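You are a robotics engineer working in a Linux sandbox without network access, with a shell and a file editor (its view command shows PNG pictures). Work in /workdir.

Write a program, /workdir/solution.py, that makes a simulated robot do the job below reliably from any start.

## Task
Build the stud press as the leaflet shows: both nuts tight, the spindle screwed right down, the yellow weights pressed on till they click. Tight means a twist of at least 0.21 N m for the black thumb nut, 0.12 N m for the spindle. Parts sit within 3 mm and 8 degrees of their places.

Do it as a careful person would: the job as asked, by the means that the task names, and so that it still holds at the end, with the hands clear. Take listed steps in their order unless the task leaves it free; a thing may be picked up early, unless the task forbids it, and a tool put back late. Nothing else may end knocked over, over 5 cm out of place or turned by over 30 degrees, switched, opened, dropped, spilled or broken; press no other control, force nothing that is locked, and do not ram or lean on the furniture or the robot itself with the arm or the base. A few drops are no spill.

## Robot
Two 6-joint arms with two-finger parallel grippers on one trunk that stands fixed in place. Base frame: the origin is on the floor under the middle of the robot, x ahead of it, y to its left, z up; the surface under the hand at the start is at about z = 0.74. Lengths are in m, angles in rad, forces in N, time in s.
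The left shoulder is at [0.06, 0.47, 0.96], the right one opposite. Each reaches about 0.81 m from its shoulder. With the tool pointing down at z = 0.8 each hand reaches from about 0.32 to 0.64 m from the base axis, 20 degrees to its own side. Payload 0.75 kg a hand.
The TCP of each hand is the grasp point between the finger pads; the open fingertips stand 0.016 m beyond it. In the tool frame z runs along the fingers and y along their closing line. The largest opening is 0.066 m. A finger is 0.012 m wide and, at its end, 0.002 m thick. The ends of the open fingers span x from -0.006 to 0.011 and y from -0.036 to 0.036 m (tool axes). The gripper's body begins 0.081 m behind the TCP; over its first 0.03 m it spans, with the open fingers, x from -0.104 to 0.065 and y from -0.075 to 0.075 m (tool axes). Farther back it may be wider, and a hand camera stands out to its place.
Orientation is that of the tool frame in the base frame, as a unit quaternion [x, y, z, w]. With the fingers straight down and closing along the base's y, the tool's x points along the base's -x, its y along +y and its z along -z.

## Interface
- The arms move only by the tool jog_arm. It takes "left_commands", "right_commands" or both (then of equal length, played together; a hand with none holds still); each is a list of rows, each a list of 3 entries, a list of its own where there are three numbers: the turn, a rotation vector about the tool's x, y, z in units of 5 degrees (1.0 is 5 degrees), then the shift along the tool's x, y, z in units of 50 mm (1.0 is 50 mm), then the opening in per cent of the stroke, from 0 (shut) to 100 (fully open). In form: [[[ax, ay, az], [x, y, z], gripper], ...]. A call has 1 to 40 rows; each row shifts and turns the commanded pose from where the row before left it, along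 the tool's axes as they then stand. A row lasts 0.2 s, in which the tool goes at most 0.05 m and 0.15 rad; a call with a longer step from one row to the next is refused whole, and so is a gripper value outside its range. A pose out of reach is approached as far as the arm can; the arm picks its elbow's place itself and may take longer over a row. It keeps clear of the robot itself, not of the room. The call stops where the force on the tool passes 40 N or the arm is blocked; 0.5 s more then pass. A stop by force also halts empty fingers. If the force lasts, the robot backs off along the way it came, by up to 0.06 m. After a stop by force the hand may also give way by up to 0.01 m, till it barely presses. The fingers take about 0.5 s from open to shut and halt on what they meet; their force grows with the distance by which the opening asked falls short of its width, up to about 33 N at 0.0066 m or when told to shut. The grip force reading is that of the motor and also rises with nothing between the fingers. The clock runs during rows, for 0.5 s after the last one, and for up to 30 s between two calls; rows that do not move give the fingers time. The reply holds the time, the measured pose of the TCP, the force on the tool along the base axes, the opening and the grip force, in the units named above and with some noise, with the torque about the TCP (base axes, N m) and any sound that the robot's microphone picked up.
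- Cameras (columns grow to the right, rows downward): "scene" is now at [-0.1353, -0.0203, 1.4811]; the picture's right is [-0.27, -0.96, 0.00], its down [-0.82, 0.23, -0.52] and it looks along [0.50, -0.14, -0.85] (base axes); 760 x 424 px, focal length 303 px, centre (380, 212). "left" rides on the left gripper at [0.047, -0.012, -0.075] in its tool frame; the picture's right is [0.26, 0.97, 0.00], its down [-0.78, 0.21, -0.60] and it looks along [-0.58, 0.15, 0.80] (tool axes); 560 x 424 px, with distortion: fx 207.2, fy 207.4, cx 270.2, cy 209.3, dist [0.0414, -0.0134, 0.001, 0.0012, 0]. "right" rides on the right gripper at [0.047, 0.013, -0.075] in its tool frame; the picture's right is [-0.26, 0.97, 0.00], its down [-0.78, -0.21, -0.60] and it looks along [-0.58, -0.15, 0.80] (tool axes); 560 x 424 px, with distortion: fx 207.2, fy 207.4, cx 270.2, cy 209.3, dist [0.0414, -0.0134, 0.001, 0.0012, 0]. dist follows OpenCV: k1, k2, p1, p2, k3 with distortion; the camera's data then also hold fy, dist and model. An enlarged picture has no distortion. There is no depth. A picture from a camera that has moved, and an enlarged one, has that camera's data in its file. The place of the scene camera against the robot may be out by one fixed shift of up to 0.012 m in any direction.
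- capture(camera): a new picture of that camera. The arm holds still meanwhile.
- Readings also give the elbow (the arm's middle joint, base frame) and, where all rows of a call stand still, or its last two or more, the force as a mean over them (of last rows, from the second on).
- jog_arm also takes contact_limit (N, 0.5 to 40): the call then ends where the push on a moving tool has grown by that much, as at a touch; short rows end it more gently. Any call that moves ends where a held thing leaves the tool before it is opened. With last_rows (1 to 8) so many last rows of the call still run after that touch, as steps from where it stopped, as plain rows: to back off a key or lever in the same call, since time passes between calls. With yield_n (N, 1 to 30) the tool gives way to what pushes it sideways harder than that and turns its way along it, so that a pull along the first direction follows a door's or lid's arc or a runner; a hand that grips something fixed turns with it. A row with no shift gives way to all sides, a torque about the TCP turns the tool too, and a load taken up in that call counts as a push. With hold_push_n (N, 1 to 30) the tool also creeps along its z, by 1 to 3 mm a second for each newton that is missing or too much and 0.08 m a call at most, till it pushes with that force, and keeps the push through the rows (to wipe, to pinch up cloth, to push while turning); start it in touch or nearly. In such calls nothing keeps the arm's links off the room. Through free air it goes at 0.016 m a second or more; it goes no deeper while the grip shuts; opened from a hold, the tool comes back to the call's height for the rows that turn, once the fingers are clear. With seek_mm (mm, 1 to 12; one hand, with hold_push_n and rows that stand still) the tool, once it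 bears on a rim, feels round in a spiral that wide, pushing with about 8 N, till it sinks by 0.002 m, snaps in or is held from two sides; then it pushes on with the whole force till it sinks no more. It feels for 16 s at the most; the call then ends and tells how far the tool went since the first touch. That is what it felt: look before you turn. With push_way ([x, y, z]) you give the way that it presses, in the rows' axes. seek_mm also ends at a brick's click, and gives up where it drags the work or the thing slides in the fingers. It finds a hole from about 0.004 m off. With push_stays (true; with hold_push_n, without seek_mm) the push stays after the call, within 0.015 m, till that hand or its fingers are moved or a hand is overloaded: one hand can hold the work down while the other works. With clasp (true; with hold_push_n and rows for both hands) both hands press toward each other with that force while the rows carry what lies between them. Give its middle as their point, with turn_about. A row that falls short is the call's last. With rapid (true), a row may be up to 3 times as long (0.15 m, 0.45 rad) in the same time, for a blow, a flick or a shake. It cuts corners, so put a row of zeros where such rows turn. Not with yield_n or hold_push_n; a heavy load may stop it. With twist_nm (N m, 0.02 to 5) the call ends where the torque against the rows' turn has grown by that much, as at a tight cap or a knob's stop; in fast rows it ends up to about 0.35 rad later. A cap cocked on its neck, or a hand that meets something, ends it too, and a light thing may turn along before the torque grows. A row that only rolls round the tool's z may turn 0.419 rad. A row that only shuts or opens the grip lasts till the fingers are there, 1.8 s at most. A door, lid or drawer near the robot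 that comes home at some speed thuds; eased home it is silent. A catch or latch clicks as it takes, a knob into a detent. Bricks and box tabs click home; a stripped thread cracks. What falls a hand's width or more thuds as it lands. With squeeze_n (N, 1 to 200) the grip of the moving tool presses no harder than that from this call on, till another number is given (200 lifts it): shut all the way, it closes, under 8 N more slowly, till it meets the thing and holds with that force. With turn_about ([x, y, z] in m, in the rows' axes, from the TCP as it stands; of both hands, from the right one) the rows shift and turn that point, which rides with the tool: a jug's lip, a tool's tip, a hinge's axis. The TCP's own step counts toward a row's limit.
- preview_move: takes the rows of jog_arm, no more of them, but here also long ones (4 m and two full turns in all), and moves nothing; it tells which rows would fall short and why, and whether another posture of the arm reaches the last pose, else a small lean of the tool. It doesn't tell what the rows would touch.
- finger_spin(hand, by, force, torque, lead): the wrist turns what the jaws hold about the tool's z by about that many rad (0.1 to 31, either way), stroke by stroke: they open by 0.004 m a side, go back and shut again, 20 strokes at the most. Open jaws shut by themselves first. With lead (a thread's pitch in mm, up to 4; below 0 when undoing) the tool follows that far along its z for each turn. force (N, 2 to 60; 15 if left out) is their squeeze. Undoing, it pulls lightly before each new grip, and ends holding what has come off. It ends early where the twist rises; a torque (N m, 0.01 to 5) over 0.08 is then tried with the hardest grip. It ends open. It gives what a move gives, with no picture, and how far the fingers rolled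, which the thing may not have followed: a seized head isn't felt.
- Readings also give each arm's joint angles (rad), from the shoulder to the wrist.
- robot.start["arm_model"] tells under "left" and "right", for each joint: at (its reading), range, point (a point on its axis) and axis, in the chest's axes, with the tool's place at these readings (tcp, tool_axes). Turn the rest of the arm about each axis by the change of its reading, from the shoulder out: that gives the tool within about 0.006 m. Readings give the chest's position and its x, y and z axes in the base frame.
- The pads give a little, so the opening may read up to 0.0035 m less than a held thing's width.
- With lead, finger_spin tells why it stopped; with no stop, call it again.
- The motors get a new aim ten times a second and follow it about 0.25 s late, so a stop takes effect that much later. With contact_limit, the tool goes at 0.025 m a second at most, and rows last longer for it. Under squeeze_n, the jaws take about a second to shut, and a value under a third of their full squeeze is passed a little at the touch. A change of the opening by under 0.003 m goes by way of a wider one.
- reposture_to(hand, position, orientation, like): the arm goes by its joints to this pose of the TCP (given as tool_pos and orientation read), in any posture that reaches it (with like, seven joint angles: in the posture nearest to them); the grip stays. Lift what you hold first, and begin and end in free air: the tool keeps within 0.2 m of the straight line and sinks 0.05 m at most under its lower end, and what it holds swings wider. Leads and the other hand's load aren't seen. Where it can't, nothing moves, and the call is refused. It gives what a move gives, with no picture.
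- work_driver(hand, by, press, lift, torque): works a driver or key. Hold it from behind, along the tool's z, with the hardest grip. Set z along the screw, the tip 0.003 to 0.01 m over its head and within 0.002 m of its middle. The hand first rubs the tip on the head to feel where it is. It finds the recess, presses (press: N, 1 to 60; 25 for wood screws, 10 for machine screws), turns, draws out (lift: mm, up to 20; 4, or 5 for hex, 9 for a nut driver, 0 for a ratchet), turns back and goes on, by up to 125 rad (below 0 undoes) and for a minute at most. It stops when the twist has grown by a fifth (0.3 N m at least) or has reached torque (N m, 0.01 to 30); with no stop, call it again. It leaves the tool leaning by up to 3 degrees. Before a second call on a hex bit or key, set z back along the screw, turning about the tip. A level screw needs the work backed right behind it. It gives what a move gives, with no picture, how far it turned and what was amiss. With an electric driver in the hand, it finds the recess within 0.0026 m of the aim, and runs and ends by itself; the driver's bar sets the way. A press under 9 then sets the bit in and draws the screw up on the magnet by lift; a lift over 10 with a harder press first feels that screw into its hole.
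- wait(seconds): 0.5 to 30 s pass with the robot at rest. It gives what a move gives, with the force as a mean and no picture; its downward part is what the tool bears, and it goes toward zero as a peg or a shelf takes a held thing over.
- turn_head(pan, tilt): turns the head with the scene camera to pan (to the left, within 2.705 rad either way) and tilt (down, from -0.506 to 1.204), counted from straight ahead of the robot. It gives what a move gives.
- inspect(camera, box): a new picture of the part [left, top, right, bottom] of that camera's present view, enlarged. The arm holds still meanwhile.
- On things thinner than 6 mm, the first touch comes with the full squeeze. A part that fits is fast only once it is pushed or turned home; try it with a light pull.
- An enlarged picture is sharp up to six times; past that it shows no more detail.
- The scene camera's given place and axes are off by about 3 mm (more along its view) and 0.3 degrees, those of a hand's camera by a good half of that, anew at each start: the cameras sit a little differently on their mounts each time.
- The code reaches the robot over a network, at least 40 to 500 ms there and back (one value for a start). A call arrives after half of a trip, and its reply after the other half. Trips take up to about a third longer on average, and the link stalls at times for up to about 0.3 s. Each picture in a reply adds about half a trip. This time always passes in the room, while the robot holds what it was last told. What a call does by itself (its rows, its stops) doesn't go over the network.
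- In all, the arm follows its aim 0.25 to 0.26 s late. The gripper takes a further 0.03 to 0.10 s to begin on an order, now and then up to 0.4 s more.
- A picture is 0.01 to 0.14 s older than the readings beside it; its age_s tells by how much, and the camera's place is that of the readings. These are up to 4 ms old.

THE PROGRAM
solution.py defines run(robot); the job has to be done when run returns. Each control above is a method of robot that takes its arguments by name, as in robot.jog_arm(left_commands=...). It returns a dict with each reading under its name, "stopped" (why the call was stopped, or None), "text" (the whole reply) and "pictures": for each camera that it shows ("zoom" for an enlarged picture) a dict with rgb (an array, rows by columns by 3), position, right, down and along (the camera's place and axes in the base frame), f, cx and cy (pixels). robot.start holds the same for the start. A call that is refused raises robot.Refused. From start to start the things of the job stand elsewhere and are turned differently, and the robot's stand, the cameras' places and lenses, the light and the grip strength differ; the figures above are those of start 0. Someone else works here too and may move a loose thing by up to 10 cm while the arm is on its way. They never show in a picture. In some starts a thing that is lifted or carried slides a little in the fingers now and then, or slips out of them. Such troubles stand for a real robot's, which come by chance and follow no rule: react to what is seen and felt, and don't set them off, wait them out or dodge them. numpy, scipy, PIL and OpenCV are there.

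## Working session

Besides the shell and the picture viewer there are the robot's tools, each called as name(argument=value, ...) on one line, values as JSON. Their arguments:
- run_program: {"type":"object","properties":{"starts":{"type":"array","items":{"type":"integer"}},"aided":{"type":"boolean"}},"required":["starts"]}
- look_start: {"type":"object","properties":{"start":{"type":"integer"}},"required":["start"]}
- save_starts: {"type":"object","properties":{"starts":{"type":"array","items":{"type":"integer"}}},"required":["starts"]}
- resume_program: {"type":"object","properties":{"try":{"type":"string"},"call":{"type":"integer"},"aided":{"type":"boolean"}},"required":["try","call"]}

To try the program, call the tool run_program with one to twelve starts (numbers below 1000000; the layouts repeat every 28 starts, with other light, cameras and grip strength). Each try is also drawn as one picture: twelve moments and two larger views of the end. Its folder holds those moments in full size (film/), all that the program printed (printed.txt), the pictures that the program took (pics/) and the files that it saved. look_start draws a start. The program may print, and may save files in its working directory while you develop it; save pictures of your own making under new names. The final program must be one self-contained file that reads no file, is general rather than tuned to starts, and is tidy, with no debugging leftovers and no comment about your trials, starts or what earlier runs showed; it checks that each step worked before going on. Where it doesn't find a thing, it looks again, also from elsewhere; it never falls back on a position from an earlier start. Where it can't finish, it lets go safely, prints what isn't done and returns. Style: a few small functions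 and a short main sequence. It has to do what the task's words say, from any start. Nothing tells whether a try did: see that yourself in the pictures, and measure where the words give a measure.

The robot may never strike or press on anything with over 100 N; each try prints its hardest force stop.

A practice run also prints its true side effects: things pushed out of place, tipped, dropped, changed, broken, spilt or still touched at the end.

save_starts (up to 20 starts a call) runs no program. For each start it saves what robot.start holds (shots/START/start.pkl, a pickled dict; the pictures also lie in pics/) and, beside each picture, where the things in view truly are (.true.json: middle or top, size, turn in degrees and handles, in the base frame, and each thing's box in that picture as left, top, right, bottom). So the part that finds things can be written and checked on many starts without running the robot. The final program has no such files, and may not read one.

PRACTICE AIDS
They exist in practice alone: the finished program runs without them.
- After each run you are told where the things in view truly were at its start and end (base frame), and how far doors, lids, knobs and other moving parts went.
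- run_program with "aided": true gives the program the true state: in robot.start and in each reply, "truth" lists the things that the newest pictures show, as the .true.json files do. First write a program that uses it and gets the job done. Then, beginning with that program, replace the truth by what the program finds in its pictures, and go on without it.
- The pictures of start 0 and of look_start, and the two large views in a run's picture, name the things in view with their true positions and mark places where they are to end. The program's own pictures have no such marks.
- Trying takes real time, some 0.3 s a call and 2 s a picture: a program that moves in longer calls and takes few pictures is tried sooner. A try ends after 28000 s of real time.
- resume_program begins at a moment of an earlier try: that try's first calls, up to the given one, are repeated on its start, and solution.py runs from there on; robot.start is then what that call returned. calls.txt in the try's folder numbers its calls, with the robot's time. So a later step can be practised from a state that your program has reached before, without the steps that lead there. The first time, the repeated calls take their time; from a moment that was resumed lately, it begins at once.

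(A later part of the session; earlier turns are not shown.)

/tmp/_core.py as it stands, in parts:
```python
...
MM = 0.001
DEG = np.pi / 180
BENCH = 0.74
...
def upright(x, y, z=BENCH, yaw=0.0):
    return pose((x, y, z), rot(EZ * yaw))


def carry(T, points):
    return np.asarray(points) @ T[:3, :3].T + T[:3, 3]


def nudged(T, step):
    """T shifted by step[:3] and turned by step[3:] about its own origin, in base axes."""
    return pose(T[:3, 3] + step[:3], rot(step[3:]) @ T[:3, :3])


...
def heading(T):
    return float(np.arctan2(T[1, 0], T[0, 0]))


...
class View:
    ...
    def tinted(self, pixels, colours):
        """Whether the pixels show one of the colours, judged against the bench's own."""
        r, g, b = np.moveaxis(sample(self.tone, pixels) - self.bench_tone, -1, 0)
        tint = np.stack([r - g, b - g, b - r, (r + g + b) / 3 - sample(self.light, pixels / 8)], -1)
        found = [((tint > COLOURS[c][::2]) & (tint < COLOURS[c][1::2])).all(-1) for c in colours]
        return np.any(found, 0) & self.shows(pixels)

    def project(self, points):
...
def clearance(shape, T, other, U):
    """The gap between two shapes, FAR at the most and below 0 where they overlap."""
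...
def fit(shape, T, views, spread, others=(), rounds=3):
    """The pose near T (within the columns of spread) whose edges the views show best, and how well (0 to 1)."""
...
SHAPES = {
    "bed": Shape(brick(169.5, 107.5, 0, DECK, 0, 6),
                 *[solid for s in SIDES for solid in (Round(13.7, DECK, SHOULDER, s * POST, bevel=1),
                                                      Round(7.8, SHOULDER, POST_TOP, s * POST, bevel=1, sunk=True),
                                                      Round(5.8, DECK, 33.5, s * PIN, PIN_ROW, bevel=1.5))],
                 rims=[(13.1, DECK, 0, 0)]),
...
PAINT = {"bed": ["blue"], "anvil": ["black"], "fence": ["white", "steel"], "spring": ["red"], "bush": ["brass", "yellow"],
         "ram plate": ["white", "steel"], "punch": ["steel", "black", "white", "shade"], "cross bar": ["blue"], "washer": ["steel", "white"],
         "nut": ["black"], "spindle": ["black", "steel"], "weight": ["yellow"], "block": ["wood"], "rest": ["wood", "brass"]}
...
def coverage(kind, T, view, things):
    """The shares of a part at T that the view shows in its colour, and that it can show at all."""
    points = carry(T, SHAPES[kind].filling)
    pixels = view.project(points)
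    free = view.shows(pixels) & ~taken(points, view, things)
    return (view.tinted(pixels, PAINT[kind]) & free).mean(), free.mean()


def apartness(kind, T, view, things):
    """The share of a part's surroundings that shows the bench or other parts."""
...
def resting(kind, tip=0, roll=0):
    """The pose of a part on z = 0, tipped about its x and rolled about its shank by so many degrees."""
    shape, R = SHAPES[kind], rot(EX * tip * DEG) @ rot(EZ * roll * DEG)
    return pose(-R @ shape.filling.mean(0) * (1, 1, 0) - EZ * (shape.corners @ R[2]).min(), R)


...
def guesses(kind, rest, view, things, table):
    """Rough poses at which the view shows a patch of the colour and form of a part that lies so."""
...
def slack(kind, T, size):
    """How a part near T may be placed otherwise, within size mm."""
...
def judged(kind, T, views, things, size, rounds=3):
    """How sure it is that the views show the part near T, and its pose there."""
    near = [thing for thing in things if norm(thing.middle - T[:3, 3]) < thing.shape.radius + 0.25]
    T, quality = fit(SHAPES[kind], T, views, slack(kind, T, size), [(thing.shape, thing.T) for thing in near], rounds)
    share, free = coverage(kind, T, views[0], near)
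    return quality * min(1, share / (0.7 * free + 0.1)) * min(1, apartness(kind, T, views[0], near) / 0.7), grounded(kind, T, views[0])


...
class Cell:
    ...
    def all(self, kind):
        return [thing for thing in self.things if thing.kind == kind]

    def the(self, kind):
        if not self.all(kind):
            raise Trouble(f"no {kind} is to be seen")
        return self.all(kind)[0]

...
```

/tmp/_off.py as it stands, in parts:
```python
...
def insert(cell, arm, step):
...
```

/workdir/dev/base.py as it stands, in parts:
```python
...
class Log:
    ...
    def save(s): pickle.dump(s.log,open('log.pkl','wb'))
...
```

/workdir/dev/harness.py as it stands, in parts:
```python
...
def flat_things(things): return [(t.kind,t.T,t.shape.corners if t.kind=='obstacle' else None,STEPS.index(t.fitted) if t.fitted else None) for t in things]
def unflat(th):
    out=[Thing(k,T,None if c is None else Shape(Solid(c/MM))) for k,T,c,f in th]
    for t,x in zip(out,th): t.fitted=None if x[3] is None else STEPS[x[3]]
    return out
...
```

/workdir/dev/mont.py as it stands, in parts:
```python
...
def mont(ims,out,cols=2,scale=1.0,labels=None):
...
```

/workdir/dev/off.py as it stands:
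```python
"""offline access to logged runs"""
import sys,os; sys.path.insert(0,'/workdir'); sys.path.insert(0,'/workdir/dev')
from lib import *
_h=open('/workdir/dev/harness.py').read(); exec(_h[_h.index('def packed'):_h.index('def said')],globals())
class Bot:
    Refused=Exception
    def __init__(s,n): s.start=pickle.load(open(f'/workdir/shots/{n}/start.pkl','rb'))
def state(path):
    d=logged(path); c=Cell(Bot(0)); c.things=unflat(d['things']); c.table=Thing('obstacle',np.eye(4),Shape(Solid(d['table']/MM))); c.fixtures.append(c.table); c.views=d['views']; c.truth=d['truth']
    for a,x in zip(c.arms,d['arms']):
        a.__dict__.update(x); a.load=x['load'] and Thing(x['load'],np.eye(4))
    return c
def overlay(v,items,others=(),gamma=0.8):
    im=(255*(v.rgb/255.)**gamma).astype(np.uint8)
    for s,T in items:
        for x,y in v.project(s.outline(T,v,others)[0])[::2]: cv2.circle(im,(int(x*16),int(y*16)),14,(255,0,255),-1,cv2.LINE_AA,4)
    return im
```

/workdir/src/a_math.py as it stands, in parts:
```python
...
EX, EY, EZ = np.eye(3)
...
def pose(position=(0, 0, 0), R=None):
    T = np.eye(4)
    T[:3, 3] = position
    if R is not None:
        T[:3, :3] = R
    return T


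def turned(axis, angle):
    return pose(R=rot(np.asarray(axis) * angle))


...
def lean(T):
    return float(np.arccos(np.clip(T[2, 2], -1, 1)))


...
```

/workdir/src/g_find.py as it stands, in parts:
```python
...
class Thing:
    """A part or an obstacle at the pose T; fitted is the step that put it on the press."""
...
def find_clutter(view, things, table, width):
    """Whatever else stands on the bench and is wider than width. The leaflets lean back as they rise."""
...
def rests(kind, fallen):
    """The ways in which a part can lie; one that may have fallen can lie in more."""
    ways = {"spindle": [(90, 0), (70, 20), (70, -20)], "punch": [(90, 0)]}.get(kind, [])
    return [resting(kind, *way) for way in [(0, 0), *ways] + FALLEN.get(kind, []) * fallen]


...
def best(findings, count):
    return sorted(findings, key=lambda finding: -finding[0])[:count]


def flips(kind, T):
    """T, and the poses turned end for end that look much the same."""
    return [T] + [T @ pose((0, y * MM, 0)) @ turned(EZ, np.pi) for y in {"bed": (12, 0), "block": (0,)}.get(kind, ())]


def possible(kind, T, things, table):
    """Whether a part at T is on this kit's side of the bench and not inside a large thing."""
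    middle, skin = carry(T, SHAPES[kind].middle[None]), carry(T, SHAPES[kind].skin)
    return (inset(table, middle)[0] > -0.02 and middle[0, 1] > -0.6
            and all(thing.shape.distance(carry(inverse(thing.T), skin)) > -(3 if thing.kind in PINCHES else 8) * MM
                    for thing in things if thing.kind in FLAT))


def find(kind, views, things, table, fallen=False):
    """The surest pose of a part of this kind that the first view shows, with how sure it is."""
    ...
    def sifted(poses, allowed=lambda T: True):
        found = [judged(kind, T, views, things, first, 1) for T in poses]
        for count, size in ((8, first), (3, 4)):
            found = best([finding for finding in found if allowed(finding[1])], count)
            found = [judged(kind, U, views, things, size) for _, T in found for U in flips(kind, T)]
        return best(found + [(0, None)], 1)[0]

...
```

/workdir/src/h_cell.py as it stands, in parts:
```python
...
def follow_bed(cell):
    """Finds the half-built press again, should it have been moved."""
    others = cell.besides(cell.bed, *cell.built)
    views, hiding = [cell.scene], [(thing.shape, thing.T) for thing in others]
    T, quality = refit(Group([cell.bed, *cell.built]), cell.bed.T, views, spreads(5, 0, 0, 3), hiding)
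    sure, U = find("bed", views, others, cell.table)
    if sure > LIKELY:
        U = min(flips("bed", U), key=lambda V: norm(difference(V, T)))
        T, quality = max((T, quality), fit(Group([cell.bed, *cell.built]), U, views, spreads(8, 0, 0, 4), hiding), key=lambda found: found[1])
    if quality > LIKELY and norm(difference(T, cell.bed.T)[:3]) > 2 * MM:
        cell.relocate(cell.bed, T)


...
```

View /workdir/pics/m.png

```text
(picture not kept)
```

```bash
cd /workdir; cat src/i_grip.py src/k_fit.py src/m_main.py
```

```text
# ---------------------------------------------------------------- picking up and setting down

PINCH = pose(np.array([3.5, 0, TIP - 3]) * MM)
PINCHES = {  # where the fingers may pinch each part: its width and the height (mm), and what else Hold takes
    "anvil": [(24, 15.5)], "spring": [(26, 33)], "bush": [(20, 10), (26.7, 2.2)], "ram plate": [(37.7, 5.5)], "punch": [(22, 36)],
    "cross bar": [(31.8, 5.5)], "washer": [(22, -0.5), (22, 4)], "nut": [(27.6, 6)], "weight": [(29.8, 7)],
    "fence": [*[(18, 6.5, x, (0, 0, 0), skew) for x in (0, 28, -28) for skew in (0, 20, -20, 40, -40)],
              *[(15.7, 7.8, 0, (a * 90, 0, 0)) for a in SIDES]],
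    "spindle": [(21.5, 63), *[(12, height, 0, (0, 0, 90)) for height in (38, 31, 24)],
                *[(7.5, 67.2, a * 26, (b * 90, 0, 0)) for a in SIDES for b in SIDES]]}
HOVER = 0.05
BACK = pose(-EZ * HOVER)
DETOUR = 40


class Hold:
    """A way to hold a part; grip is the tool's pose in the part's axes.

    The hand is leant by angle and turned by turn (degrees). With a skew it comes in askew, and
    the part swings into line as the fingers close. In a shallow hold the fingertips touch the bench.
    """

    def __init__(self, kind, angle, width, height, x=0, turn=(0, 0, 0), skew=0):
        self.angle, self.shallow = angle, kind == "washer" and height > 0
        self.awkward = abs(skew) / 10 + abs(x) / 10 + self.shallow * (1 + abs(angle) / (8 * DEG))
        self.width, self.opening = width * MM, (width + 13 + abs(skew) * 0.9) * MM
        depth = pose(EX * PINCH[0, 3] * (kind in THREADED and not angle) + EZ * 2.5 * MM * np.sin(angle) ** 2)
        spot = pose((x * MM, 0, height * MM), rot(np.array(turn) * DEG)) @ pose(EZ * 4.3 * MM * np.sin(2 * abs(angle)))
        self.grip, self.entry = (spot @ pointing_down((0, 0, 0), yaw) @ turned(EY, angle) @ inverse(PINCH) @ depth
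                                 for yaw in (0, skew * DEG))


@lru_cache(maxsize=None)
def holds(kind):
    """The holds that keep the hand clear of the part itself, the straightest first."""
    found = [Hold(kind, angle, *pinch) for angle in sorted(np.arange(-19, 20) * 7.5 * DEG, key=abs) for pinch in PINCHES[kind]]
    return [hold for hold in found if all(clearance(hand_shape(round(gap / MM)), T, SHAPES[kind], np.eye(4)) > least * MM
                                          for gap, T, least in ((hold.opening, hold.entry, 2.5), (hold.width, hold.grip, -1.5)))]


def turns(kind, T, free=False):
    """T, and T turned about the part's axis in the ways that make no difference."""
    return [T @ turned(EZ, angle) for angle in np.arange(0, 360, 15 if free or kind in ROUND else 180) * DEG]


def approach(cell, arm, thing, hold, limit=np.inf, ignore=()):
    """The cost of taking the thing so, and the tool's pose for it."""
    def cost_of(T, limit):
        penalty = hold.awkward + (slant(T) / (25 * DEG)) ** 2 + (T[2, 1] / 0.4) ** 2
        return penalty + strain(cell, arm, T, hold.opening, -HOVER * T[:3, 2], [thing, *ignore], limit - penalty)

    poses = [T @ hold.entry for T in turns(thing.kind, thing.T)]
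    return easiest([T for T in poses if abs(T[2, 1]) < 0.5 and T[2, 2] < -0.55], cost_of, limit)


def taking(cell, options, limit=np.inf, ignore=()):
    """Of the options (arm, part, hold, further cost), the least cost in all, and its arm, part and hold."""
    cost, found = easiest(options, lambda option, most: option[3] + approach(cell, *option[:3], most - option[3], ignore)[0], limit)
    return cost, found and found[:3]


def hiding(cell, arm, *things):
    return [(other.shape, other.T) for other in cell.besides(*things)] + ([(arm.load.shape, carried(arm))] if arm.load else [])


def align(cell, arm, views):
    """Corrects the press's place on the bench, and the hand's height and lean, by the press's edges; says whether they show."""
    frame = [cell.bed] + [thing for thing in cell.built if thing.kind in FLAT]
    T, quality = refit(Group(frame), cell.bed.T, views, spreads(1.5, 1, 0.4, 1), hiding(cell, arm, *frame))
    if quality > 0.25:
        cell.relocate(cell.bed, upright(*T[:2, 3], BENCH, heading(T)))
        arm.fix = cell.bed.T @ inverse(T) @ arm.fix
        for view in views:
            view.T = cell.bed.T @ inverse(T) @ view.T
    return quality > 0.25


def on_press(cell, thing):
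    spot = carry(inverse(cell.bed.T), thing.middle)
    return thing is not cell.bed and ((cell.bed.shape.low < spot) & (spot < cell.bed.shape.high + EZ)).all()


def measure(cell, arm, thing, spread):
    """Looks at a thing with the hand's camera and corrects its pose; says whether it is there."""
    view = arm.look(cell.bench)
    close = arm.zoom(view, thing.middle, thing.shape.radius + abs(spread[:3]).max())
    if on_press(cell, thing):
        align(cell, arm, [view, close])
    T, quality = refit(thing.shape, thing.T, [view, close], spread, hiding(cell, arm, thing))
    share, free = coverage(thing.kind, T, view, cell.besides(thing))
    if quality < (0.43 if share < 0.3 * free - 0.05 else 0.2 if thing.kind in SLENDER else 0.28):
        return False
    cell.relocate(thing, grounded(thing.kind, T, view))
    return True


def expect(cell, arm, thing, spread):
    thing.doubted = not measure(cell, arm, thing, spread)
    if thing.doubted:
        raise Trouble(f"the {thing.kind} isn't where it was")


def pick(cell, arm, thing, hold):
    """Comes over a thing, looks again on the way down, grips it and lifts it."""
    arm.opening = hold.opening
    for _ in range(3):
        T, planned = approach(cell, arm, thing, hold)[1], thing.T
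        if T is None:
            raise Trouble(f"the {thing.kind} can't be taken as planned")
        grip = inverse(thing.T) @ T
        travel(cell, arm, T @ BACK)
        expect(cell, arm, thing, slack(thing.kind, thing.T, 5))
        if norm(difference(thing.T @ grip, T)[:3]) < 5 * MM and norm(difference(thing.T, planned)[3:]) < 8 * DEG:
            break
    arm.settle(thing.T @ grip @ BACK, 3, 8, 3, 2)
    arm.move(thing.T @ grip, stride=0.015, still=1)
    expect(cell, arm, thing, slack(thing.kind, thing.T, 1.5))
    arm.settle(thing.T @ grip, 0.8, 1.5, 1.3, 3 if hold.shallow else 6)
    if hold.shallow:
        arm.push(2)
    arm.grip(0)
    arm.stand(2)
    if not -4.5 * MM < arm.gap - hold.width < 2 * MM:
        thing.doubted = True
        raise Trouble(f"the fingers missed the {thing.kind}")
    thing.T = thing.T @ grip @ inverse(hold.grip)
    measure(cell, arm, thing, spreads(1.5 + hold.awkward, 0.4, 1.5, 3 * (thing.kind not in ROUND)))
    cell.things.remove(thing)
    arm.load, arm.hold = thing, hold
    arm.load_pose = arm.gripped_pose = inverse(arm.tool) @ thing.T
    arm.move(arm.drawn_in(raised(arm.tool, 0.045)), stride=0.012)


def check_load(cell, arm):
    """Looks at the held part and corrects its pose in the fingers; gives the picture.

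    A picture tells little of how far off a slender part is: it is sought where it was gripped, and below.
    """
    thing, view, slender = arm.load, arm.look(cell.bench), arm.load.kind in SLENDER
    T = arm.tool @ (arm.gripped_pose if slender else arm.load_pose)
    views = [view, arm.zoom(view, carry(T, thing.shape.middle), thing.shape.radius)]
    axes, lever = arm.tool[:3, :3].T, T[:3, 3] - carry(arm.tool, PINCH[:3, 3])
    spread = np.column_stack([np.r_[axis * size * MM, 0, 0, 0] for axis, size in zip(axes, (2, 0.3, 2))]
                             + [np.r_[np.cross(axis, lever), axis] * size * DEG for axis, size in zip(axes, (0.7, 4, 0.7))])
    if slender:
        spread = np.column_stack([spread * (0.3, 1, 0.3, 1, 0.3, 1), np.r_[(EZ - axes[1] * axes[1, 2]) * 3.5 * MM, 0, 0, 0]])
    arm.load_pose = inverse(arm.tool) @ (fit if slender else refit)(thing.shape, T, views, spread)[0]
    return view


def tool_for(arm, T):
    """The tool's pose that puts its load at T."""
    return T @ inverse(arm.load_pose)


def carried(arm):
    return arm.tool @ arm.load_pose


def draw_back(arm, opening):
    arm.grip(opening)
    arm.stand(1)
    arm.move(arm.drawn_in(arm.tool @ BACK), stride=0.012)


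def release(cell, arm):
    thing = arm.load
    thing.T, arm.load = carried(arm), None
    cell.things.append(thing)
    draw_back(arm, arm.gap + 9 * MM)
    return thing


def leave(cell, arm, grip, width, place, rise, ignore, limit):
    """The cost of bringing a part down to a place from rise above it, and of drawing back from it."""
    T, gap = place @ grip, width + 8 * MM
    cost = strain(cell, arm, T, gap, EZ * rise, ignore, limit)
    return cost if T[2, 2] < -0.99 or cost >= limit else max(cost, strain(cell, arm, T, gap, -HOVER * T[:3, 2], ignore, limit))


def reach_of(arm, points):
    return np.linalg.norm((points - arm.points[1])[..., :2], axis=-1)


def ways_to_lie(kind, grip):
    """The poses on z = 0 in which a part may be left: upright, or tipped over with the fingers closing level."""
    roll = {"spindle": 0, "fence": 90}.get(kind, -np.arctan2(grip[1, 1], grip[0, 1]) / DEG)
    return [resting(kind)] * (kind != "spindle") + [resting(kind, 107 if kind == "bush" else 90, roll + half) for half in (0, 180)]


def free_spot(cell, arm, thing, grip, width, takers, keep_out, limit=np.inf):
    """The cost of the best place at which to leave a part that is held so, and that place.

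    If it may be, the place is clear of the things keep_out, and one of the takers (arm, hold, cost) can take the part there.
    """
    spots, others = np.mgrid[0.24:0.62:0.02, -0.46:0.55:0.02, BENCH:1].reshape(3, -1).T, cell.besides(thing)

    def near(other):
        return other.shape.distances(carry(inverse(other.T), spots + EZ * 4 * MM)) < 0.03

    spots = spots[(inset(cell.table, spots) > 0.04) & ~np.any([near(other) for other in others], 0)]
    costs = (np.linalg.norm(spots - thing.middle, axis=1) / 0.4 + sum(near(other) for other in keep_out)
             + sum(((reach_of(user, spots) - 0.4) / 0.15) ** 2 for user in {arm, *[taker[0] for taker in takers[:1]]}))

    righters = [(arm, hold, DETOUR / 2) for hold in holds(thing.kind) if takers and thing.kind not in SLENDER
                and 35 * DEG < abs(hold.angle) < 50 * DEG and abs(hold.grip[2, 1]) < 0.1 and not hold.awkward]

    def cost_of(option, limit):
        cost, place = option
        cost += (lean(place) > 1) * (3 if thing.kind in SLENDER else 25) + (slant(place @ grip) / (35 * DEG)) ** 2
        if cost >= limit or arm.stretch(place @ grip) > 0.985 or inset(cell.table, carry(place, thing.shape.corners)).min() < 0.012:
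            return np.inf
        room = min(clearance(thing.shape, place, other.shape, other.T) for other in others)
        if room < 0.01:
            return np.inf
        cost += (FAR - room) / 0.005 + 8 * sum(clearance(thing.shape, place, other.shape, other.T) < 0.02 for other in keep_out)
        cost += leave(cell, arm, grip, width, place, HOVER, [thing], limit - cost)
        options = [(taker, Thing(thing.kind, place), hold, further)
                   for taker, hold, further in [*takers, *righters * int(lean(place) > 1)] if cost < limit]
        return cost + (min(DETOUR, taking(cell, options, min(DETOUR, limit - cost), [thing])[0]) if options else 0)

    cost, found = easiest([(costs[k], upright(*spots[k], yaw) @ rest) for k in peaks(100 - costs, spots, 0.025, 100)
                           for rest in ways_to_lie(thing.kind, grip) for yaw in np.arange(0, 360, 30) * DEG], cost_of, limit)
    return cost, found and found[1]


def set_down(cell, arm, takers=(), keep_out=()):
    """Leaves the load on a free spot of the bench."""
    check_load(cell, arm)
    thing = arm.load
    thing.T = carried(arm)
    place = free_spot(cell, arm, thing, inverse(arm.load_pose), arm.hold.width, takers, keep_out)[1]
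    if place is None:
        raise Trouble(f"there is no free spot for the {thing.kind}")
    travel(cell, arm, tool_for(arm, raised(place, 0.03)))
    check_load(cell, arm)
    arm.move(tool_for(arm, raised(place, 0.005)), stride=0.01, still=1)
    arm.settle(tool_for(arm, raised(place, 0.003)), 3, 1.5, 1, 3)
    arm.move(raised(arm.tool, place[2, 3] - carried(arm)[2, 3] - 1 * MM), still=1, free=False)
    release(cell, arm)
    thing.T = pose(np.r_[thing.T[:2, 3], place[2, 3]], place[:3, :3])
    expect(cell, arm, thing, slack(thing.kind, thing.T, 4))


def lying_on(cell, things):
    """The loose parts that rest on any of these things."""
    return [other for other in cell.loose if any(
        thing.kind in FLAT and other.middle[2] > thing.middle[2] + 8 * MM
        and clearance(other.shape, other.T, thing.shape, thing.T) < 2 * MM for thing in things)]


def handiest(cell, things, ignore=()):
    """The least cost of taking one of these parts, and the arm, the part and the hold for it."""
    def left_lying(thing, hold):
        return 8 * (thing.kind != "spindle" and 62 * DEG < abs(hold.angle) > lean(thing.T) - 30 * DEG)

    return taking(cell, [(arm, thing, hold, left_lying(thing, hold))
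                         for thing in things for hold in holds(thing.kind) for arm in cell.arms], ignore=ignore)


def with_foresight(cell, first, takers, keep_out):
    """The arm, part and hold first; or, if they lead to no good place for the part, others that do."""
    thing = first[1]

    def cost_of(option, limit):
        arm, _, hold = option
        cost = approach(cell, *option, limit)[0]
        return cost + (cost < limit and free_spot(cell, arm, thing, hold.grip, hold.width, takers, keep_out, limit - cost)[0])

    cost = cost_of(first, np.inf)
    if cost < approach(cell, *first)[0] + 20:
        return first
    others = [taking(cell, [(arm, thing, hold, 0) for hold in holds(thing.kind) if abs(hold.angle - angle * DEG) < 8 * DEG])[1]
              for angle in (45, -45, 25, -25, 0, 135, -135) for arm in cell.arms]
    return easiest(filter(None, others), cost_of, cost - 3)[1] or first


def in_the_way(cell, things):
    """The loose parts that keep a hand from taking one of these, and the room that the hand needs."""
    found = handiest(cell, things, cell.loose)[1]
    if not found:
        raise Trouble(f"neither hand can take the {things[0].kind}")
    T, hand = approach(cell, *found, ignore=cell.loose)[1], hand_shape(round(found[2].opening / MM))
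    room = [Thing("obstacle", U, hand) for U in (T, T @ BACK)]
    return [other for other in cell.loose if other is not found[1]
            and min(clearance(hand, part.T, other.shape, other.T) for part in room) < 8 * MM], room


def shift(cell, things, takers=(), keep_out=()):
    """Moves the handiest of these parts to a better spot on the bench, or first a part that is in its way."""
    if lying_on(cell, things):
        things, takers = lying_on(cell, things), ()
    cost, found = handiest(cell, things)
    if cost > CRAMPED:
        blocking, room = in_the_way(cell, things)
        other = handiest(cell, blocking)[1]
        if other:
            found, takers, keep_out = other, (), [*keep_out, *room]
    if not found:
        raise Trouble(f"neither hand can take the {things[0].kind}")
    arm, thing, hold = with_foresight(cell, found, takers, keep_out)
    pick(cell, arm, thing, hold)
    set_down(cell, arm, takers, keep_out)


# ---------------------------------------------------------------- fitting the parts

class Step:
    """A part's seat on its base and, over that seat (mm), the rims to pass, its thread's start and its free drop."""

    def __init__(self, kind, base, seat, gates, thread=0, drop=0):
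        self.kind, self.base, self.seat = kind, base, pose(np.array(seat) * MM)
        self.gates, self.thread, self.drop = np.array(gates) * MM, thread * MM, drop * MM

    def place(self, cell):
        return cell.the(self.base).T @ self.seat

    def part(self, cell):
        return next((thing for thing in cell.built if thing.fitted is self), None)


def on_posts(kind, height, gates, **more):
    return [Step(kind, "bed", (side * POST, 0, height), gates, **more) for side in SIDES]


STEPS = [Step("anvil", "bed", (0, 0, 10.5), [11]),
         Step("fence", "bed", (0, PIN_ROW, DECK), [12], drop=3),
         *on_posts("spring", DECK, [132.5, 99.5], drop=28),
         *on_posts("bush", 66.5, [87.5, 54.5], drop=3),
         Step("ram plate", "bed", (0, 0, 71), [83, 50, 12.5], drop=5),
         Step("punch", "ram plate", (0, 0, -18), [30], drop=12),
         Step("cross bar", "bed", (0, 0, SHOULDER), [33]),
         *on_posts("washer", 135, [19], drop=8),
         *on_posts("nut", 139.5, [14.5], thread=7.7),
         Step("spindle", "cross bar", (0, 0, -16), [32], thread=28),
         *[Step("weight", "spindle", (side * ARM_PIN, 0, 71), [11.5]) for side in SIDES]]
ABOVE = 0.012
WIDE = {"ram plate", "cross bar"}
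OFFSETS = [  # where a hole is felt for, in mm along and across the finger pads
    [(0, 0), (0, 0), (0.7, 0), (-0.7, 0)], [(0, 0.8), (0, -0.8), (1.6, 0), (-1.6, 0)], [(2.6, 0), (-2.6, 0), (0, 1.4), (0, -1.4)]]


def leaving(cell, arm, thing, grip, width, step, limit=np.inf):
    """The cost of fitting a part that is held so, and how it is then turned and how far it drops."""
    place = step.place(cell)

    def cost_of(option, limit):
        turn, drop = option
        penalty = drop / 0.012 + 6 * (step.kind == "spindle" and abs(turn[1, 0]) > 0.1)
        height = step.thread + drop
        return penalty + leave(cell, arm, grip, width, raised(place @ turn, height), step.gates[0] + ABOVE - height, [thing], limit - penalty)

    drops = np.linspace(0, step.drop, 1 + min(4, int(step.drop / (2 * MM))))
    ways = sorted(turns(step.kind, np.eye(4), step.kind == "spindle"), key=lambda turn: abs(turn[1, 0]) > 0.1)
    return easiest([(turn, drop) for drop in drops for turn in ways], cost_of, limit)


def takers(cell, step, thing):
    """The arms and holds that can fit the step's part, with the cost of that, the easiest first."""
    found = [(arm, hold, leaving(cell, arm, thing, hold.grip, hold.width, step)[0])
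             for hold in holds(step.kind) if abs(hold.angle) < 55 * DEG and hold.awkward < 2 for arm in cell.arms]
    return sorted([taker for taker in found if taker[2] < np.inf], key=lambda taker: taker[2])


def fetch(cell, step):
    """Gets the step's part into a hand that can fit it, by way of other spots on the bench if need be."""
    for margin in (12, 20, 40, 80, 80, 80):
        loose = [thing for thing in cell.all(step.kind) if not thing.fitted]
        loose = [thing for thing in loose if on_press(cell, thing)] or loose
        if not loose:
            raise Trouble(f"no {step.kind} is to be seen")
        able = takers(cell, step, loose[0])
        if not able:
            raise Trouble(f"neither hand can bring the {step.kind} to its place")
        found = taking(cell, [(arm, thing, hold, cost) for arm, hold, cost in able for thing in loose], able[0][2] + margin)[1]
        if found and not lying_on(cell, [found[1]]):
            pick(cell, *found)
            return found[0]
        shift(cell, loose, able)
    raise Trouble(f"the {step.kind} can't be brought into a good grip")


def sight(cell, arm, step):
    """Looks at the load and at what it goes onto, and corrects the poses of both."""
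    view = check_load(cell, arm)
    wide = step.kind in WIDE
    close = arm.zoom(view, carry(step.place(cell), EZ * step.gates[0] + EX * POST * MM * wide * np.sign(step.place(cell)[:3, 0] @ -arm.tool[:3, 0])), 0.02)
    if not align(cell, arm, [view, close]):
        cell.bed.doubted = True
        raise Trouble("the bed isn't where it was")
    if step.base != "bed":
        base = cell.the(step.base)
        seat = upright(*base.fitted.place(cell)[:3, 3], heading(base.T))
        T, quality = fit(base.shape, seat, [view, close], spreads(1.2, 0.4, 0, 2), hiding(cell, arm, base))
        base.T = T if quality > 0.25 else base.T


def height_over(arm, place):
    return carried(arm)[2, 3] - place[2, 3]


def peck(arm, place, gate):
    """Lines the load up just over a rim and lowers it lightly; says whether it went past."""
    if abs(height_over(arm, place) - gate) > 8 * MM:
        arm.move(tool_for(arm, raised(place, gate + 4 * MM)), stride=0.008, still=1)
    arm.settle(tool_for(arm, raised(place, gate + 2 * MM)), 0.5, 1.2, 1)
    for depth in (1.5, 4, 6.5):
        arm.nudge(tool_for(arm, raised(place, gate - depth * MM)), spreads(0.8, 1, 2, 2).diagonal(), free=False)
        if height_over(arm, place) < gate - 2.8 * MM:
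            return True
    return False


def pass_gate(cell, arm, step, turn, gate, offsets):
    """Tries to get the load past a rim, aiming off by each of the offsets in turn."""
    for along, across in offsets:
        place, closing = step.place(cell) @ turn, arm.tool[:3, 1] * (MM, MM, 0)
        if height_over(arm, place) < gate - 2.8 * MM or peck(arm, pose(along * np.cross(closing, EZ) + across * closing) @ place, gate):
            return True
        arm.move(tool_for(arm, raised(place, gate + 5 * MM)), free=False)
        check_load(cell, arm) if step.kind in WIDE else sight(cell, arm, step)
    return False


def come_over(cell, arm, step):
    """Brings the load over its place; gives its turn there and the height at which it is to be let go.

    A wide load hides the posts, and is first held to one side of them.
    """
    for _ in range(3):
        held = arm.load_pose
        found = leaving(cell, arm, arm.load, inverse(held), arm.hold.width, step)[1]
        if not found:
            raise Trouble(f"the {step.kind} sits badly in the fingers")
        over = tool_for(arm, raised(step.place(cell) @ found[0], step.gates[0] + ABOVE))
        asides = [arm.drawn_in(raised(over @ pose(EY * side * 0.035), 0.01)) for side in (arm.side, -arm.side)]
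        travel(cell, arm, max(asides, key=lambda T: abs(difference(T, over)[:3] @ over[:3, 1]).round(2)) if step.kind in WIDE else over)
        sight(cell, arm, step)
        if (abs(difference(arm.load_pose, held)) < spreads(5, 5, 5, 5).diagonal()).all():
            break
    if step.kind in WIDE:
        arm.move(tool_for(arm, raised(step.place(cell) @ found[0], step.gates[0] + ABOVE)), stride=0.015, still=1)
    return found[0], step.thread + found[1]


def push_home(arm, step, place, height):
    """Lowers the load to a height over its place, pushing as need be; a weight must be heard to snap on."""
    arm.move(tool_for(arm, raised(place, height - 3 * MM * (height <= step.thread))), stride=0.008, still=2, free=False)
    for force, margin in ((3, 2.2), (6, 3), (10, 4), (None, 5)):
        if arm.snapped if step.kind == "weight" else height_over(arm, place) < height + margin * MM:
            return
        if not force:
            raise Trouble(f"the {step.kind} doesn't go home")
        arm.push(force)


def install(cell, step):
    """Fetches the step's part, lowers it onto its seat or thread, lets go and measures where it is."""
    arm = fetch(cell, step)
    arm.snapped = False
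    for offsets in OFFSETS:
        turn, height = come_over(cell, arm, step)
        if all(pass_gate(cell, arm, step, turn, gate, offsets) for gate in step.gates):
            break
    else:
        raise Trouble(f"the {step.kind} doesn't go on")
    push_home(arm, step, step.place(cell) @ turn, height)
    thing = release(cell, arm)
    thing.T = raised(step.place(cell) @ turn, step.thread)
    if not measure(cell, arm, thing, spreads(0.8, 3, 1.5, 2 * (thing.kind not in ROUND))) and step.kind != "weight":
        thing.doubted = True
        raise Trouble(f"the {step.kind} isn't to be seen in its place")
    return thing


def seated(cell, step, thing):
    x, y, z = difference(thing.T, step.place(cell))[:3]
    return np.hypot(x, y) < 3 * MM and -7 * MM < z < step.thread + 5.5 * MM and lean(thing.T) < 6 * DEG


def put_on(cell, step):
    """Gets the step's part onto its seat or thread, unless it sits there already."""
    there = [thing for thing in cell.loose if thing.kind == step.kind != "weight" and seated(cell, step, thing)]
    thing = there[0] if there else install(cell, step)
    if not seated(cell, step, thing):
        thing.doubted = True
        raise Trouble(f"the {step.kind} doesn't sit right")
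    place = step.place(cell)
    thing.T, thing.fitted = upright(*thing.T[:2, 3], np.clip(thing.T[2, 3], place[2, 3], place[2, 3] + step.thread), heading(thing.T)), step


# ---------------------------------------------------------------- the job

def free_hand(cell, arm):
    """Sets down what the hand holds, or else opens it and draws it back."""
    arm.stand()
    if arm.load:
        set_down(cell, arm)
    elif not parked(arm):
        draw_back(arm, min(max(arm.opening, arm.gap + 12 * MM, 0.03), STROKE))


def let_go(cell, arm):
    """Lowers a load for which no spot was found until it touches something, and lets it go."""
    if arm.load:
        bottom = carry(carried(arm), arm.load.shape.corners)[:, 2].min()
        arm.move(raised(arm.tool, BENCH - bottom), free=False, contact_limit=8)
        release(cell, arm)


def clear_hands(cell):
    """Leaves both hands empty and clear of the work."""
    for action, arm in itertools.product((free_hand, let_go, park), cell.arms):
        try:
            action(cell, arm)
        except Exception as trouble:
            print(f"The {arm.name} hand is in trouble: {trouble}")


def persist(cell, action, *arguments):
    """Does an action; where it goes wrong, clears the hands, looks at the bench anew and tries again."""
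    for attempt in range(7):
        try:
            if attempt:
                clear_hands(cell)
            if attempt and cell.table:
                survey(cell)
            action(cell, *arguments)
            return True
        except Exception as trouble:
            print(f"That didn't work: {trouble}")
    return False


def do_step(cell, step):
    if not cell.built:
        draw_bed_near(cell)
    for stray in [thing for thing in cell.loose if on_press(cell, thing) and thing.kind != step.kind]:
        shift(cell, [stray])
    if not step.part(cell):
        put_on(cell, step)
    if step.kind in THREADED:
        screw_down(cell, step.part(cell))


def run(robot):
    cell, steps = Cell(robot), list(STEPS)
    if persist(cell, learn_bench) and persist(cell, survey):
        while steps and persist(cell, do_step, steps[0]):
            steps.pop(0)
    clear_hands(cell)
    print("Not done: " + ", ".join(step.kind for step in steps) if steps else "The press is built.")
```

```bash
cd /workdir; cat > /tmp/a.py <<'E'
from off import *
c=state('033_start17/s0135_survey'); v=c.views[0]
things=c.all('bed')
gs=guesses('block',resting('block'),v,things,c.table)
for T in gs:
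    s,U=judged('block',T,[v],things,16,1)
    print(np.round(T[:2,3]/MM),round(heading(T)/DEG),'->','%.2f'%s,np.round(U[:2,3]/MM),round(heading(U)/DEG))
for yaw in (90,-90):
    T=upright(0.492,0.263,BENCH,yaw*DEG)
    U,q=fit(SHAPES['block'],T,[v],slack('block',T,8)); print(q,U[:3,3]/MM,heading(U)/DEG,coverage('block',U,v,things),apartness('block',U,v,things))
U=c.the('block').T;print(fit(SHAPES['block'],U,[v],slack('block',T,2))[1],coverage('block',U,v,things),apartness('block',U,v,things))
p=v.project(np.array([0.47,0.27,0.76])).astype(int)
px=np.dstack(np.meshgrid(np.arange(v.size[0]),np.arange(v.size[1]))).astype(np.float32)
m=v.tinted(px,['wood'])
im=v.rgb.copy(); im[m]=(255,0,255)
cr=lambda i:i[max(p[1]-170,0):p[1]+130,max(p[0]-260,0):p[0]+300]
mont([cr(im)],'pics/m.png',1)
E
./py /tmp/a.py 2>&1 | tail -30
```

```text
[492. 234.] 90 -> 0.43 [492. 234.] 90
[498. 283.] 80 -> 0.40 [493. 286.] 89
[484. 206.] 70 -> 0.17 [494. 206.] 76
[483. 255.] 60 -> 0.17 [494. 270.] 71
[492. 297.] 100 -> 0.37 [494. 286.] 90
[486. 262.] 120 -> 0.19 [502. 266.] 118
[493. 220.] 120 -> 0.11 [510. 239.] 110
[499. 192.] 100 -> 0.34 [488. 214.] 90
[504. 234.] 50 -> 0.10 [497. 211.] 55
[505. 332.] 70 -> 0.10 [507. 348.] 81
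[469. 171.] 60 -> 0.10 [487. 163.] 66
[497. 297.] 50 -> 0.09 [483. 313.] 41
[479. 297.] 130 -> 0.14 [491. 296.] 128
[469. 207.] 40 -> 0.06 [483. 190.] 37
[528. 248.] 120 -> 0.08 [526. 248.] 124
[465. 255.] 130 -> 0.17 [482. 262.] 120
0.45726236964365763 [492.39 263.15 740.  ] 89.87588905191218 (np.float64(0.8), np.float64(1.0)) 0.926829268292683
0.5188908869714518 [492.44 263.1  740.  ] -90.17731839800216 (np.float64(0.8), np.float64(1.0)) 0.9
0.34030836812923065 (np.float64(0.7545454545454545), np.float64(1.0)) 0.8333333333333334
```

View /workdir/pics/m.png

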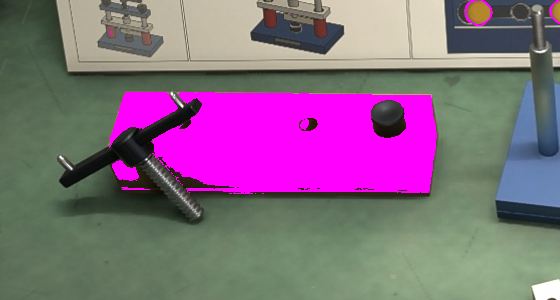

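```bash
cd /workdir; cat > /tmp/e.py <<'E'
import sys; sys.path.insert(0,'/workdir/dev'); from ed import sub
sub('g_find.py','''def flips(kind, T):
    """T, and the poses turned end for end that look much the same."""
    return [T] + [T @ pose((0, y * MM, 0)) @ turned(EZ, np.pi) for y in {"bed": (12, 0), "block": (0,)}.get(kind, ())]
''','''def lookalikes(kind, T):
    """T, and the poses that look much the same: shifted a little, or turned end for end."""
    ways = {"bed": [(0, 12, 180), (0, 0, 180)], "block": [(x, 0, yaw) for x in (0, 25, -25) for yaw in (0, 180)][1:]}
    return [T] + [T @ upright(x * MM, y * MM, 0, yaw * DEG) for x, y, yaw in ways.get(kind, [])]
''')
sub('g_find.py','for U in flips(kind, T)]','for U in lookalikes(kind, T)]')
sub('h_cell.py','min(flips("bed", U)','min(lookalikes("bed", U)')
sub('g_find.py','''"spindle": [(90, 0), (70, 20), (70, -20)]''','''"spindle": [(90, 0), (70, 20), (70, -20), (48, 0), (48, 25), (48, -25)]''')
E
python3 /tmp/e.py; grep -n "def upright" -A4 src/a_math.py; cat > /tmp/a.py <<'E'
from off import *
c=state('033_start17/s0135_survey'); v=c.views[0]
things=c.all('bed')
t0=time.time(); q,T=find('block',[v],things,c.table); print(q,T[:3,3]/MM,heading(T)/DEG,time.time()-t0)
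things=[t for t in c.things if t.kind not in('block','spindle','anvil','obstacle')]+[Thing('block',T)]
things+=find_clutter(v,things,c.table,70*MM)
q,T=find('anvil',[v],things,c.table); print(q,T[:3,3]/MM); things.append(Thing('anvil',T))
for rest in rests('spindle',False):
    t0=time.time()
    gs=guesses('spindle',rest,v,things,c.table)
    f=best([judged('spindle',T,[v],things,8,1) for T in gs],8)
    f=best([judged('spindle',T,[v],things,8) for _,T in f],3)
    f=best([judged('spindle',T,[v],things,4) for _,T in f],1)[0]
    print(round(lean(rest)/DEG),len(gs),'%.2f'%f[0],f[1][:3,3]/MM,lean(f[1])/DEG,np.arcsin(f[1][2,0])/DEG,possible('spindle',f[1],things,c.table),'%.0fs'%(time.time()-t0))
q,T=find('spindle',[v],things,c.table); print(q,T[:3,3]/MM,lean(T)/DEG); things.append(Thing('spindle',T))
im=overlay(v,[(t.shape,t.T) for t in things if t.kind in('block','spindle','anvil')])
p=v.project(np.array([0.47,0.27,0.76])).astype(int)
cr=lambda i:cv2.resize(i[max(p[1]-120,0):p[1]+100,max(p[0]-260,0):p[0]+200],None,fx=1.5,fy=1.5,interpolation=cv2.INTER_CUBIC)
mont([cr(im)],'pics/m.png',1)
E
./py /tmp/a.py 2>&1 | tail -30
```

```text
54:def upright(x, y, z=BENCH, yaw=0.0):
55-    return pose((x, y, z), rot(EZ * yaw))
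56-
57-
58-def carry(T, points):
0.5183535469418821 [492.45 263.1  740.  ] -90.18050161254156 2.4959335327148438
0.5127294207395694 [492.66 183.22 771.  ]
0 16 0.15 [425.68 487.11 739.72] 15.440041989388302 1.0693150686566724 True 2s
90 30 0.19 [514.76 290.59 756.12] 90.65972785174071 10.940577587465556 False 2s
70 30 0.19 [353.48 425.19 742.25] 56.99105677042322 13.668280916636945 True 2s
70 30 0.16 [519.41 426.93 742.54] 56.72203533279743 -17.01823582373235 True 2s
48 16 0.15 [677.05 523.02 742.94] 60.94378221253495 4.332027817471678 True 2s
48 16 0.22 [436.03 309.87 742.46] 50.28455009823581 11.79672222822579 False 2s
48 16 0.23 [482.07 399.91 743.25] 50.00299229184735 -20.396510239409654 False 2s
0.19378169493847283 [353.48 425.19 742.25] 56.99105677042322
```

View /workdir/pics/m.png

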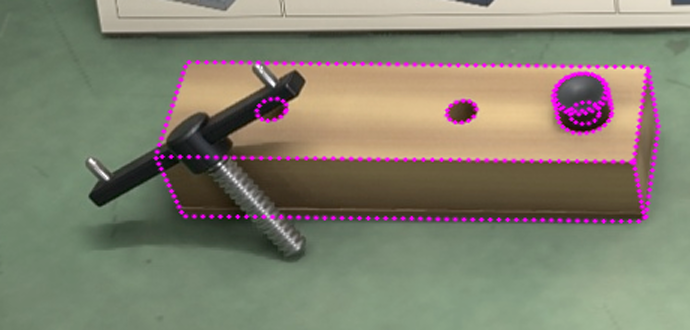

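```bash
cd /workdir; cat > /tmp/a.py <<'E'
from off import *
c=state('033_start17/s0135_survey'); v=c.views[0]
things=c.all('bed')
q,T=find('block',[v],things,c.table)
things=[t for t in c.things if t.kind not in('block','spindle','anvil','obstacle')]+[Thing('block',T)]
things+=find_clutter(v,things,c.table,70*MM)
q,T=find('anvil',[v],things,c.table); things.append(Thing('anvil',T))
pickle.dump(flat_things(things),open('/tmp/th17.pkl','wb'))
p=v.project(np.array([0.47,0.27,0.76])).astype(int)
px=np.array([(294,248),(190,128),(83,168),(262,70)])/1.5+(p[0]-260,p[1]-120)
pts=np.array([(0,0,1),(0,0,74.5),(48,0,82.5),(-48,0,82.5)])*MM
best_=None
for yaw in range(0,360,30):
    T0=upright(0.43,0.31,BENCH,yaw*DEG)@resting('spindle',45,0)
    r=least_squares(lambda s:np.r_[(v.project(carry(nudged(T0,s),pts))-px).ravel(),(nudged(T0,s)[2,3]-BENCH-0.003)*3000],np.zeros(6))
    if best_ is None or r.cost<best_[0]: best_=(r.cost,nudged(T0,r.x))
print(best_[0]); T=best_[1]
s,U=judged('spindle',T,[v],things,4)
print(s,U[:3,3]/MM,lean(U)/DEG,np.arcsin(U[2,0])/DEG,possible('spindle',U,things,c.table),fit(SHAPES['spindle'],U,[v],slack('spindle',U,2))[1],coverage('spindle',U,v,things),apartness('spindle',U,v,things), clearance(SHAPES['spindle'],U,SHAPES['block'],things[-3].T if things[-3].kind=='block' else [t for t in things if t.kind=='block'][0].T))
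np.save('/tmp/U17.npy',U)
px=np.dstack(np.meshgrid(np.arange(v.size[0]),np.arange(v.size[1]))).astype(np.float32)
m=v.tinted(px,PAINT['spindle']); im2=v.rgb.copy(); im2[m]=(255,0,255)
im=overlay(v,[(SHAPES['spindle'],U)])
cr=lambda i:cv2.resize(i[max(p[1]-120,0):p[1]+100,max(p[0]-260,0):p[0]+200],None,fx=1.5,fy=1.5,interpolation=cv2.INTER_CUBIC)
mont([cr(im),cr(im2)],'pics/m.png',2)
E
./py /tmp/a.py 2>&1 | tail -30
```

```text
2.2359177774036274
0.19416167657554761 [441.47 310.95 742.95] 67.41033561357992 12.547239282244115 False 0.3734114551574658 (np.float64(0.2909090909090909), np.float64(0.38181818181818183)) 0.970873786407767 -0.020434830691141968
```

View /workdir/pics/m.png

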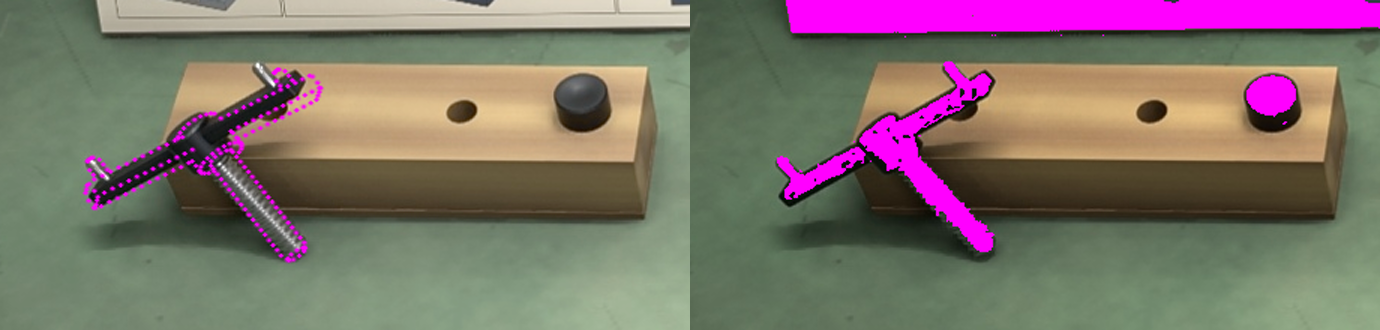

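```bash
cd /workdir; cat > /tmp/a.py <<'E'
from off import *
c=state('033_start17/s0135_survey'); v=c.views[0]
things=unflat(pickle.load(open('/tmp/th17.pkl','rb'))); B=[t for t in things if t.kind=='block'][0]
p=v.project(np.array([0.47,0.27,0.76])).astype(int)
px=np.array([(294,248),(190,128),(87,165),(258,68),(97,198),(297,80)])/1.5+(p[0]-260,p[1]-120)
pts=np.array([(0,0,1),(0,0,74.5),(48,0,82.5),(-48,0,82.5),(57,0,67),(-57,0,67)])*MM
seen=[]
for tip in (10,30,50,70):
 for yaw in range(0,360,30):
    T0=upright(0.43,0.31,BENCH,yaw*DEG)@resting('spindle',tip,0)
    r=least_squares(lambda s:np.r_[(v.project(carry(nudged(T0,s),pts))-px).ravel(),(nudged(T0,s)[2,3]-BENCH-0.002)*3000],np.zeros(6))
    T=nudged(T0,r.x)
    if r.cost<200 and not any(abs(r.cost-x)<0.1 for x in seen):
        seen.append(r.cost); s,U=judged('spindle',T,[v],things,3)
        print('%.1f'%r.cost,lean(T)/DEG,'%.2f'%s,U[:3,3]/MM,lean(U)/DEG,np.arcsin(U[2,0])/DEG,possible('spindle',U,things,c.table),fit(SHAPES['spindle'],U,[v],slack('spindle',U,2))[1],coverage('spindle',U,v,things),apartness('spindle',U,v,things), clearance(SHAPES['spindle'],U,B.shape,B.T))
        if lean(U)<50*DEG: np.save('/tmp/U17.npy',U)
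U=np.load('/tmp/U17.npy')
im=overlay(v,[(SHAPES['spindle'],U)])
cr=lambda i:cv2.resize(i[max(p[1]-120,0):p[1]+100,max(p[0]-260,0):p[0]+20],None,fx=2,fy=2,interpolation=cv2.INTER_CUBIC)
mont([cr(im)],'pics/m.png',1)
E
./py /tmp/a.py 2>&1 | tail -30
```

```text
14.7 34.366032875978426 0.51 [444.03 311.1  741.93] 35.88363843380217 -29.802239100438978 True 0.5204329043192366 (np.float64(0.8727272727272727), np.float64(1.0)) 0.9702970297029703 -5.6016976637875485e-05
10.6 62.94324238165007 0.30 [443.16 310.6  742.56] 61.34721023194749 14.617766778530916 False 0.3881173318742005 (np.float64(0.34545454545454546), np.float64(0.4090909090909091)) 0.9901960784313726 -0.019785543510850954
```

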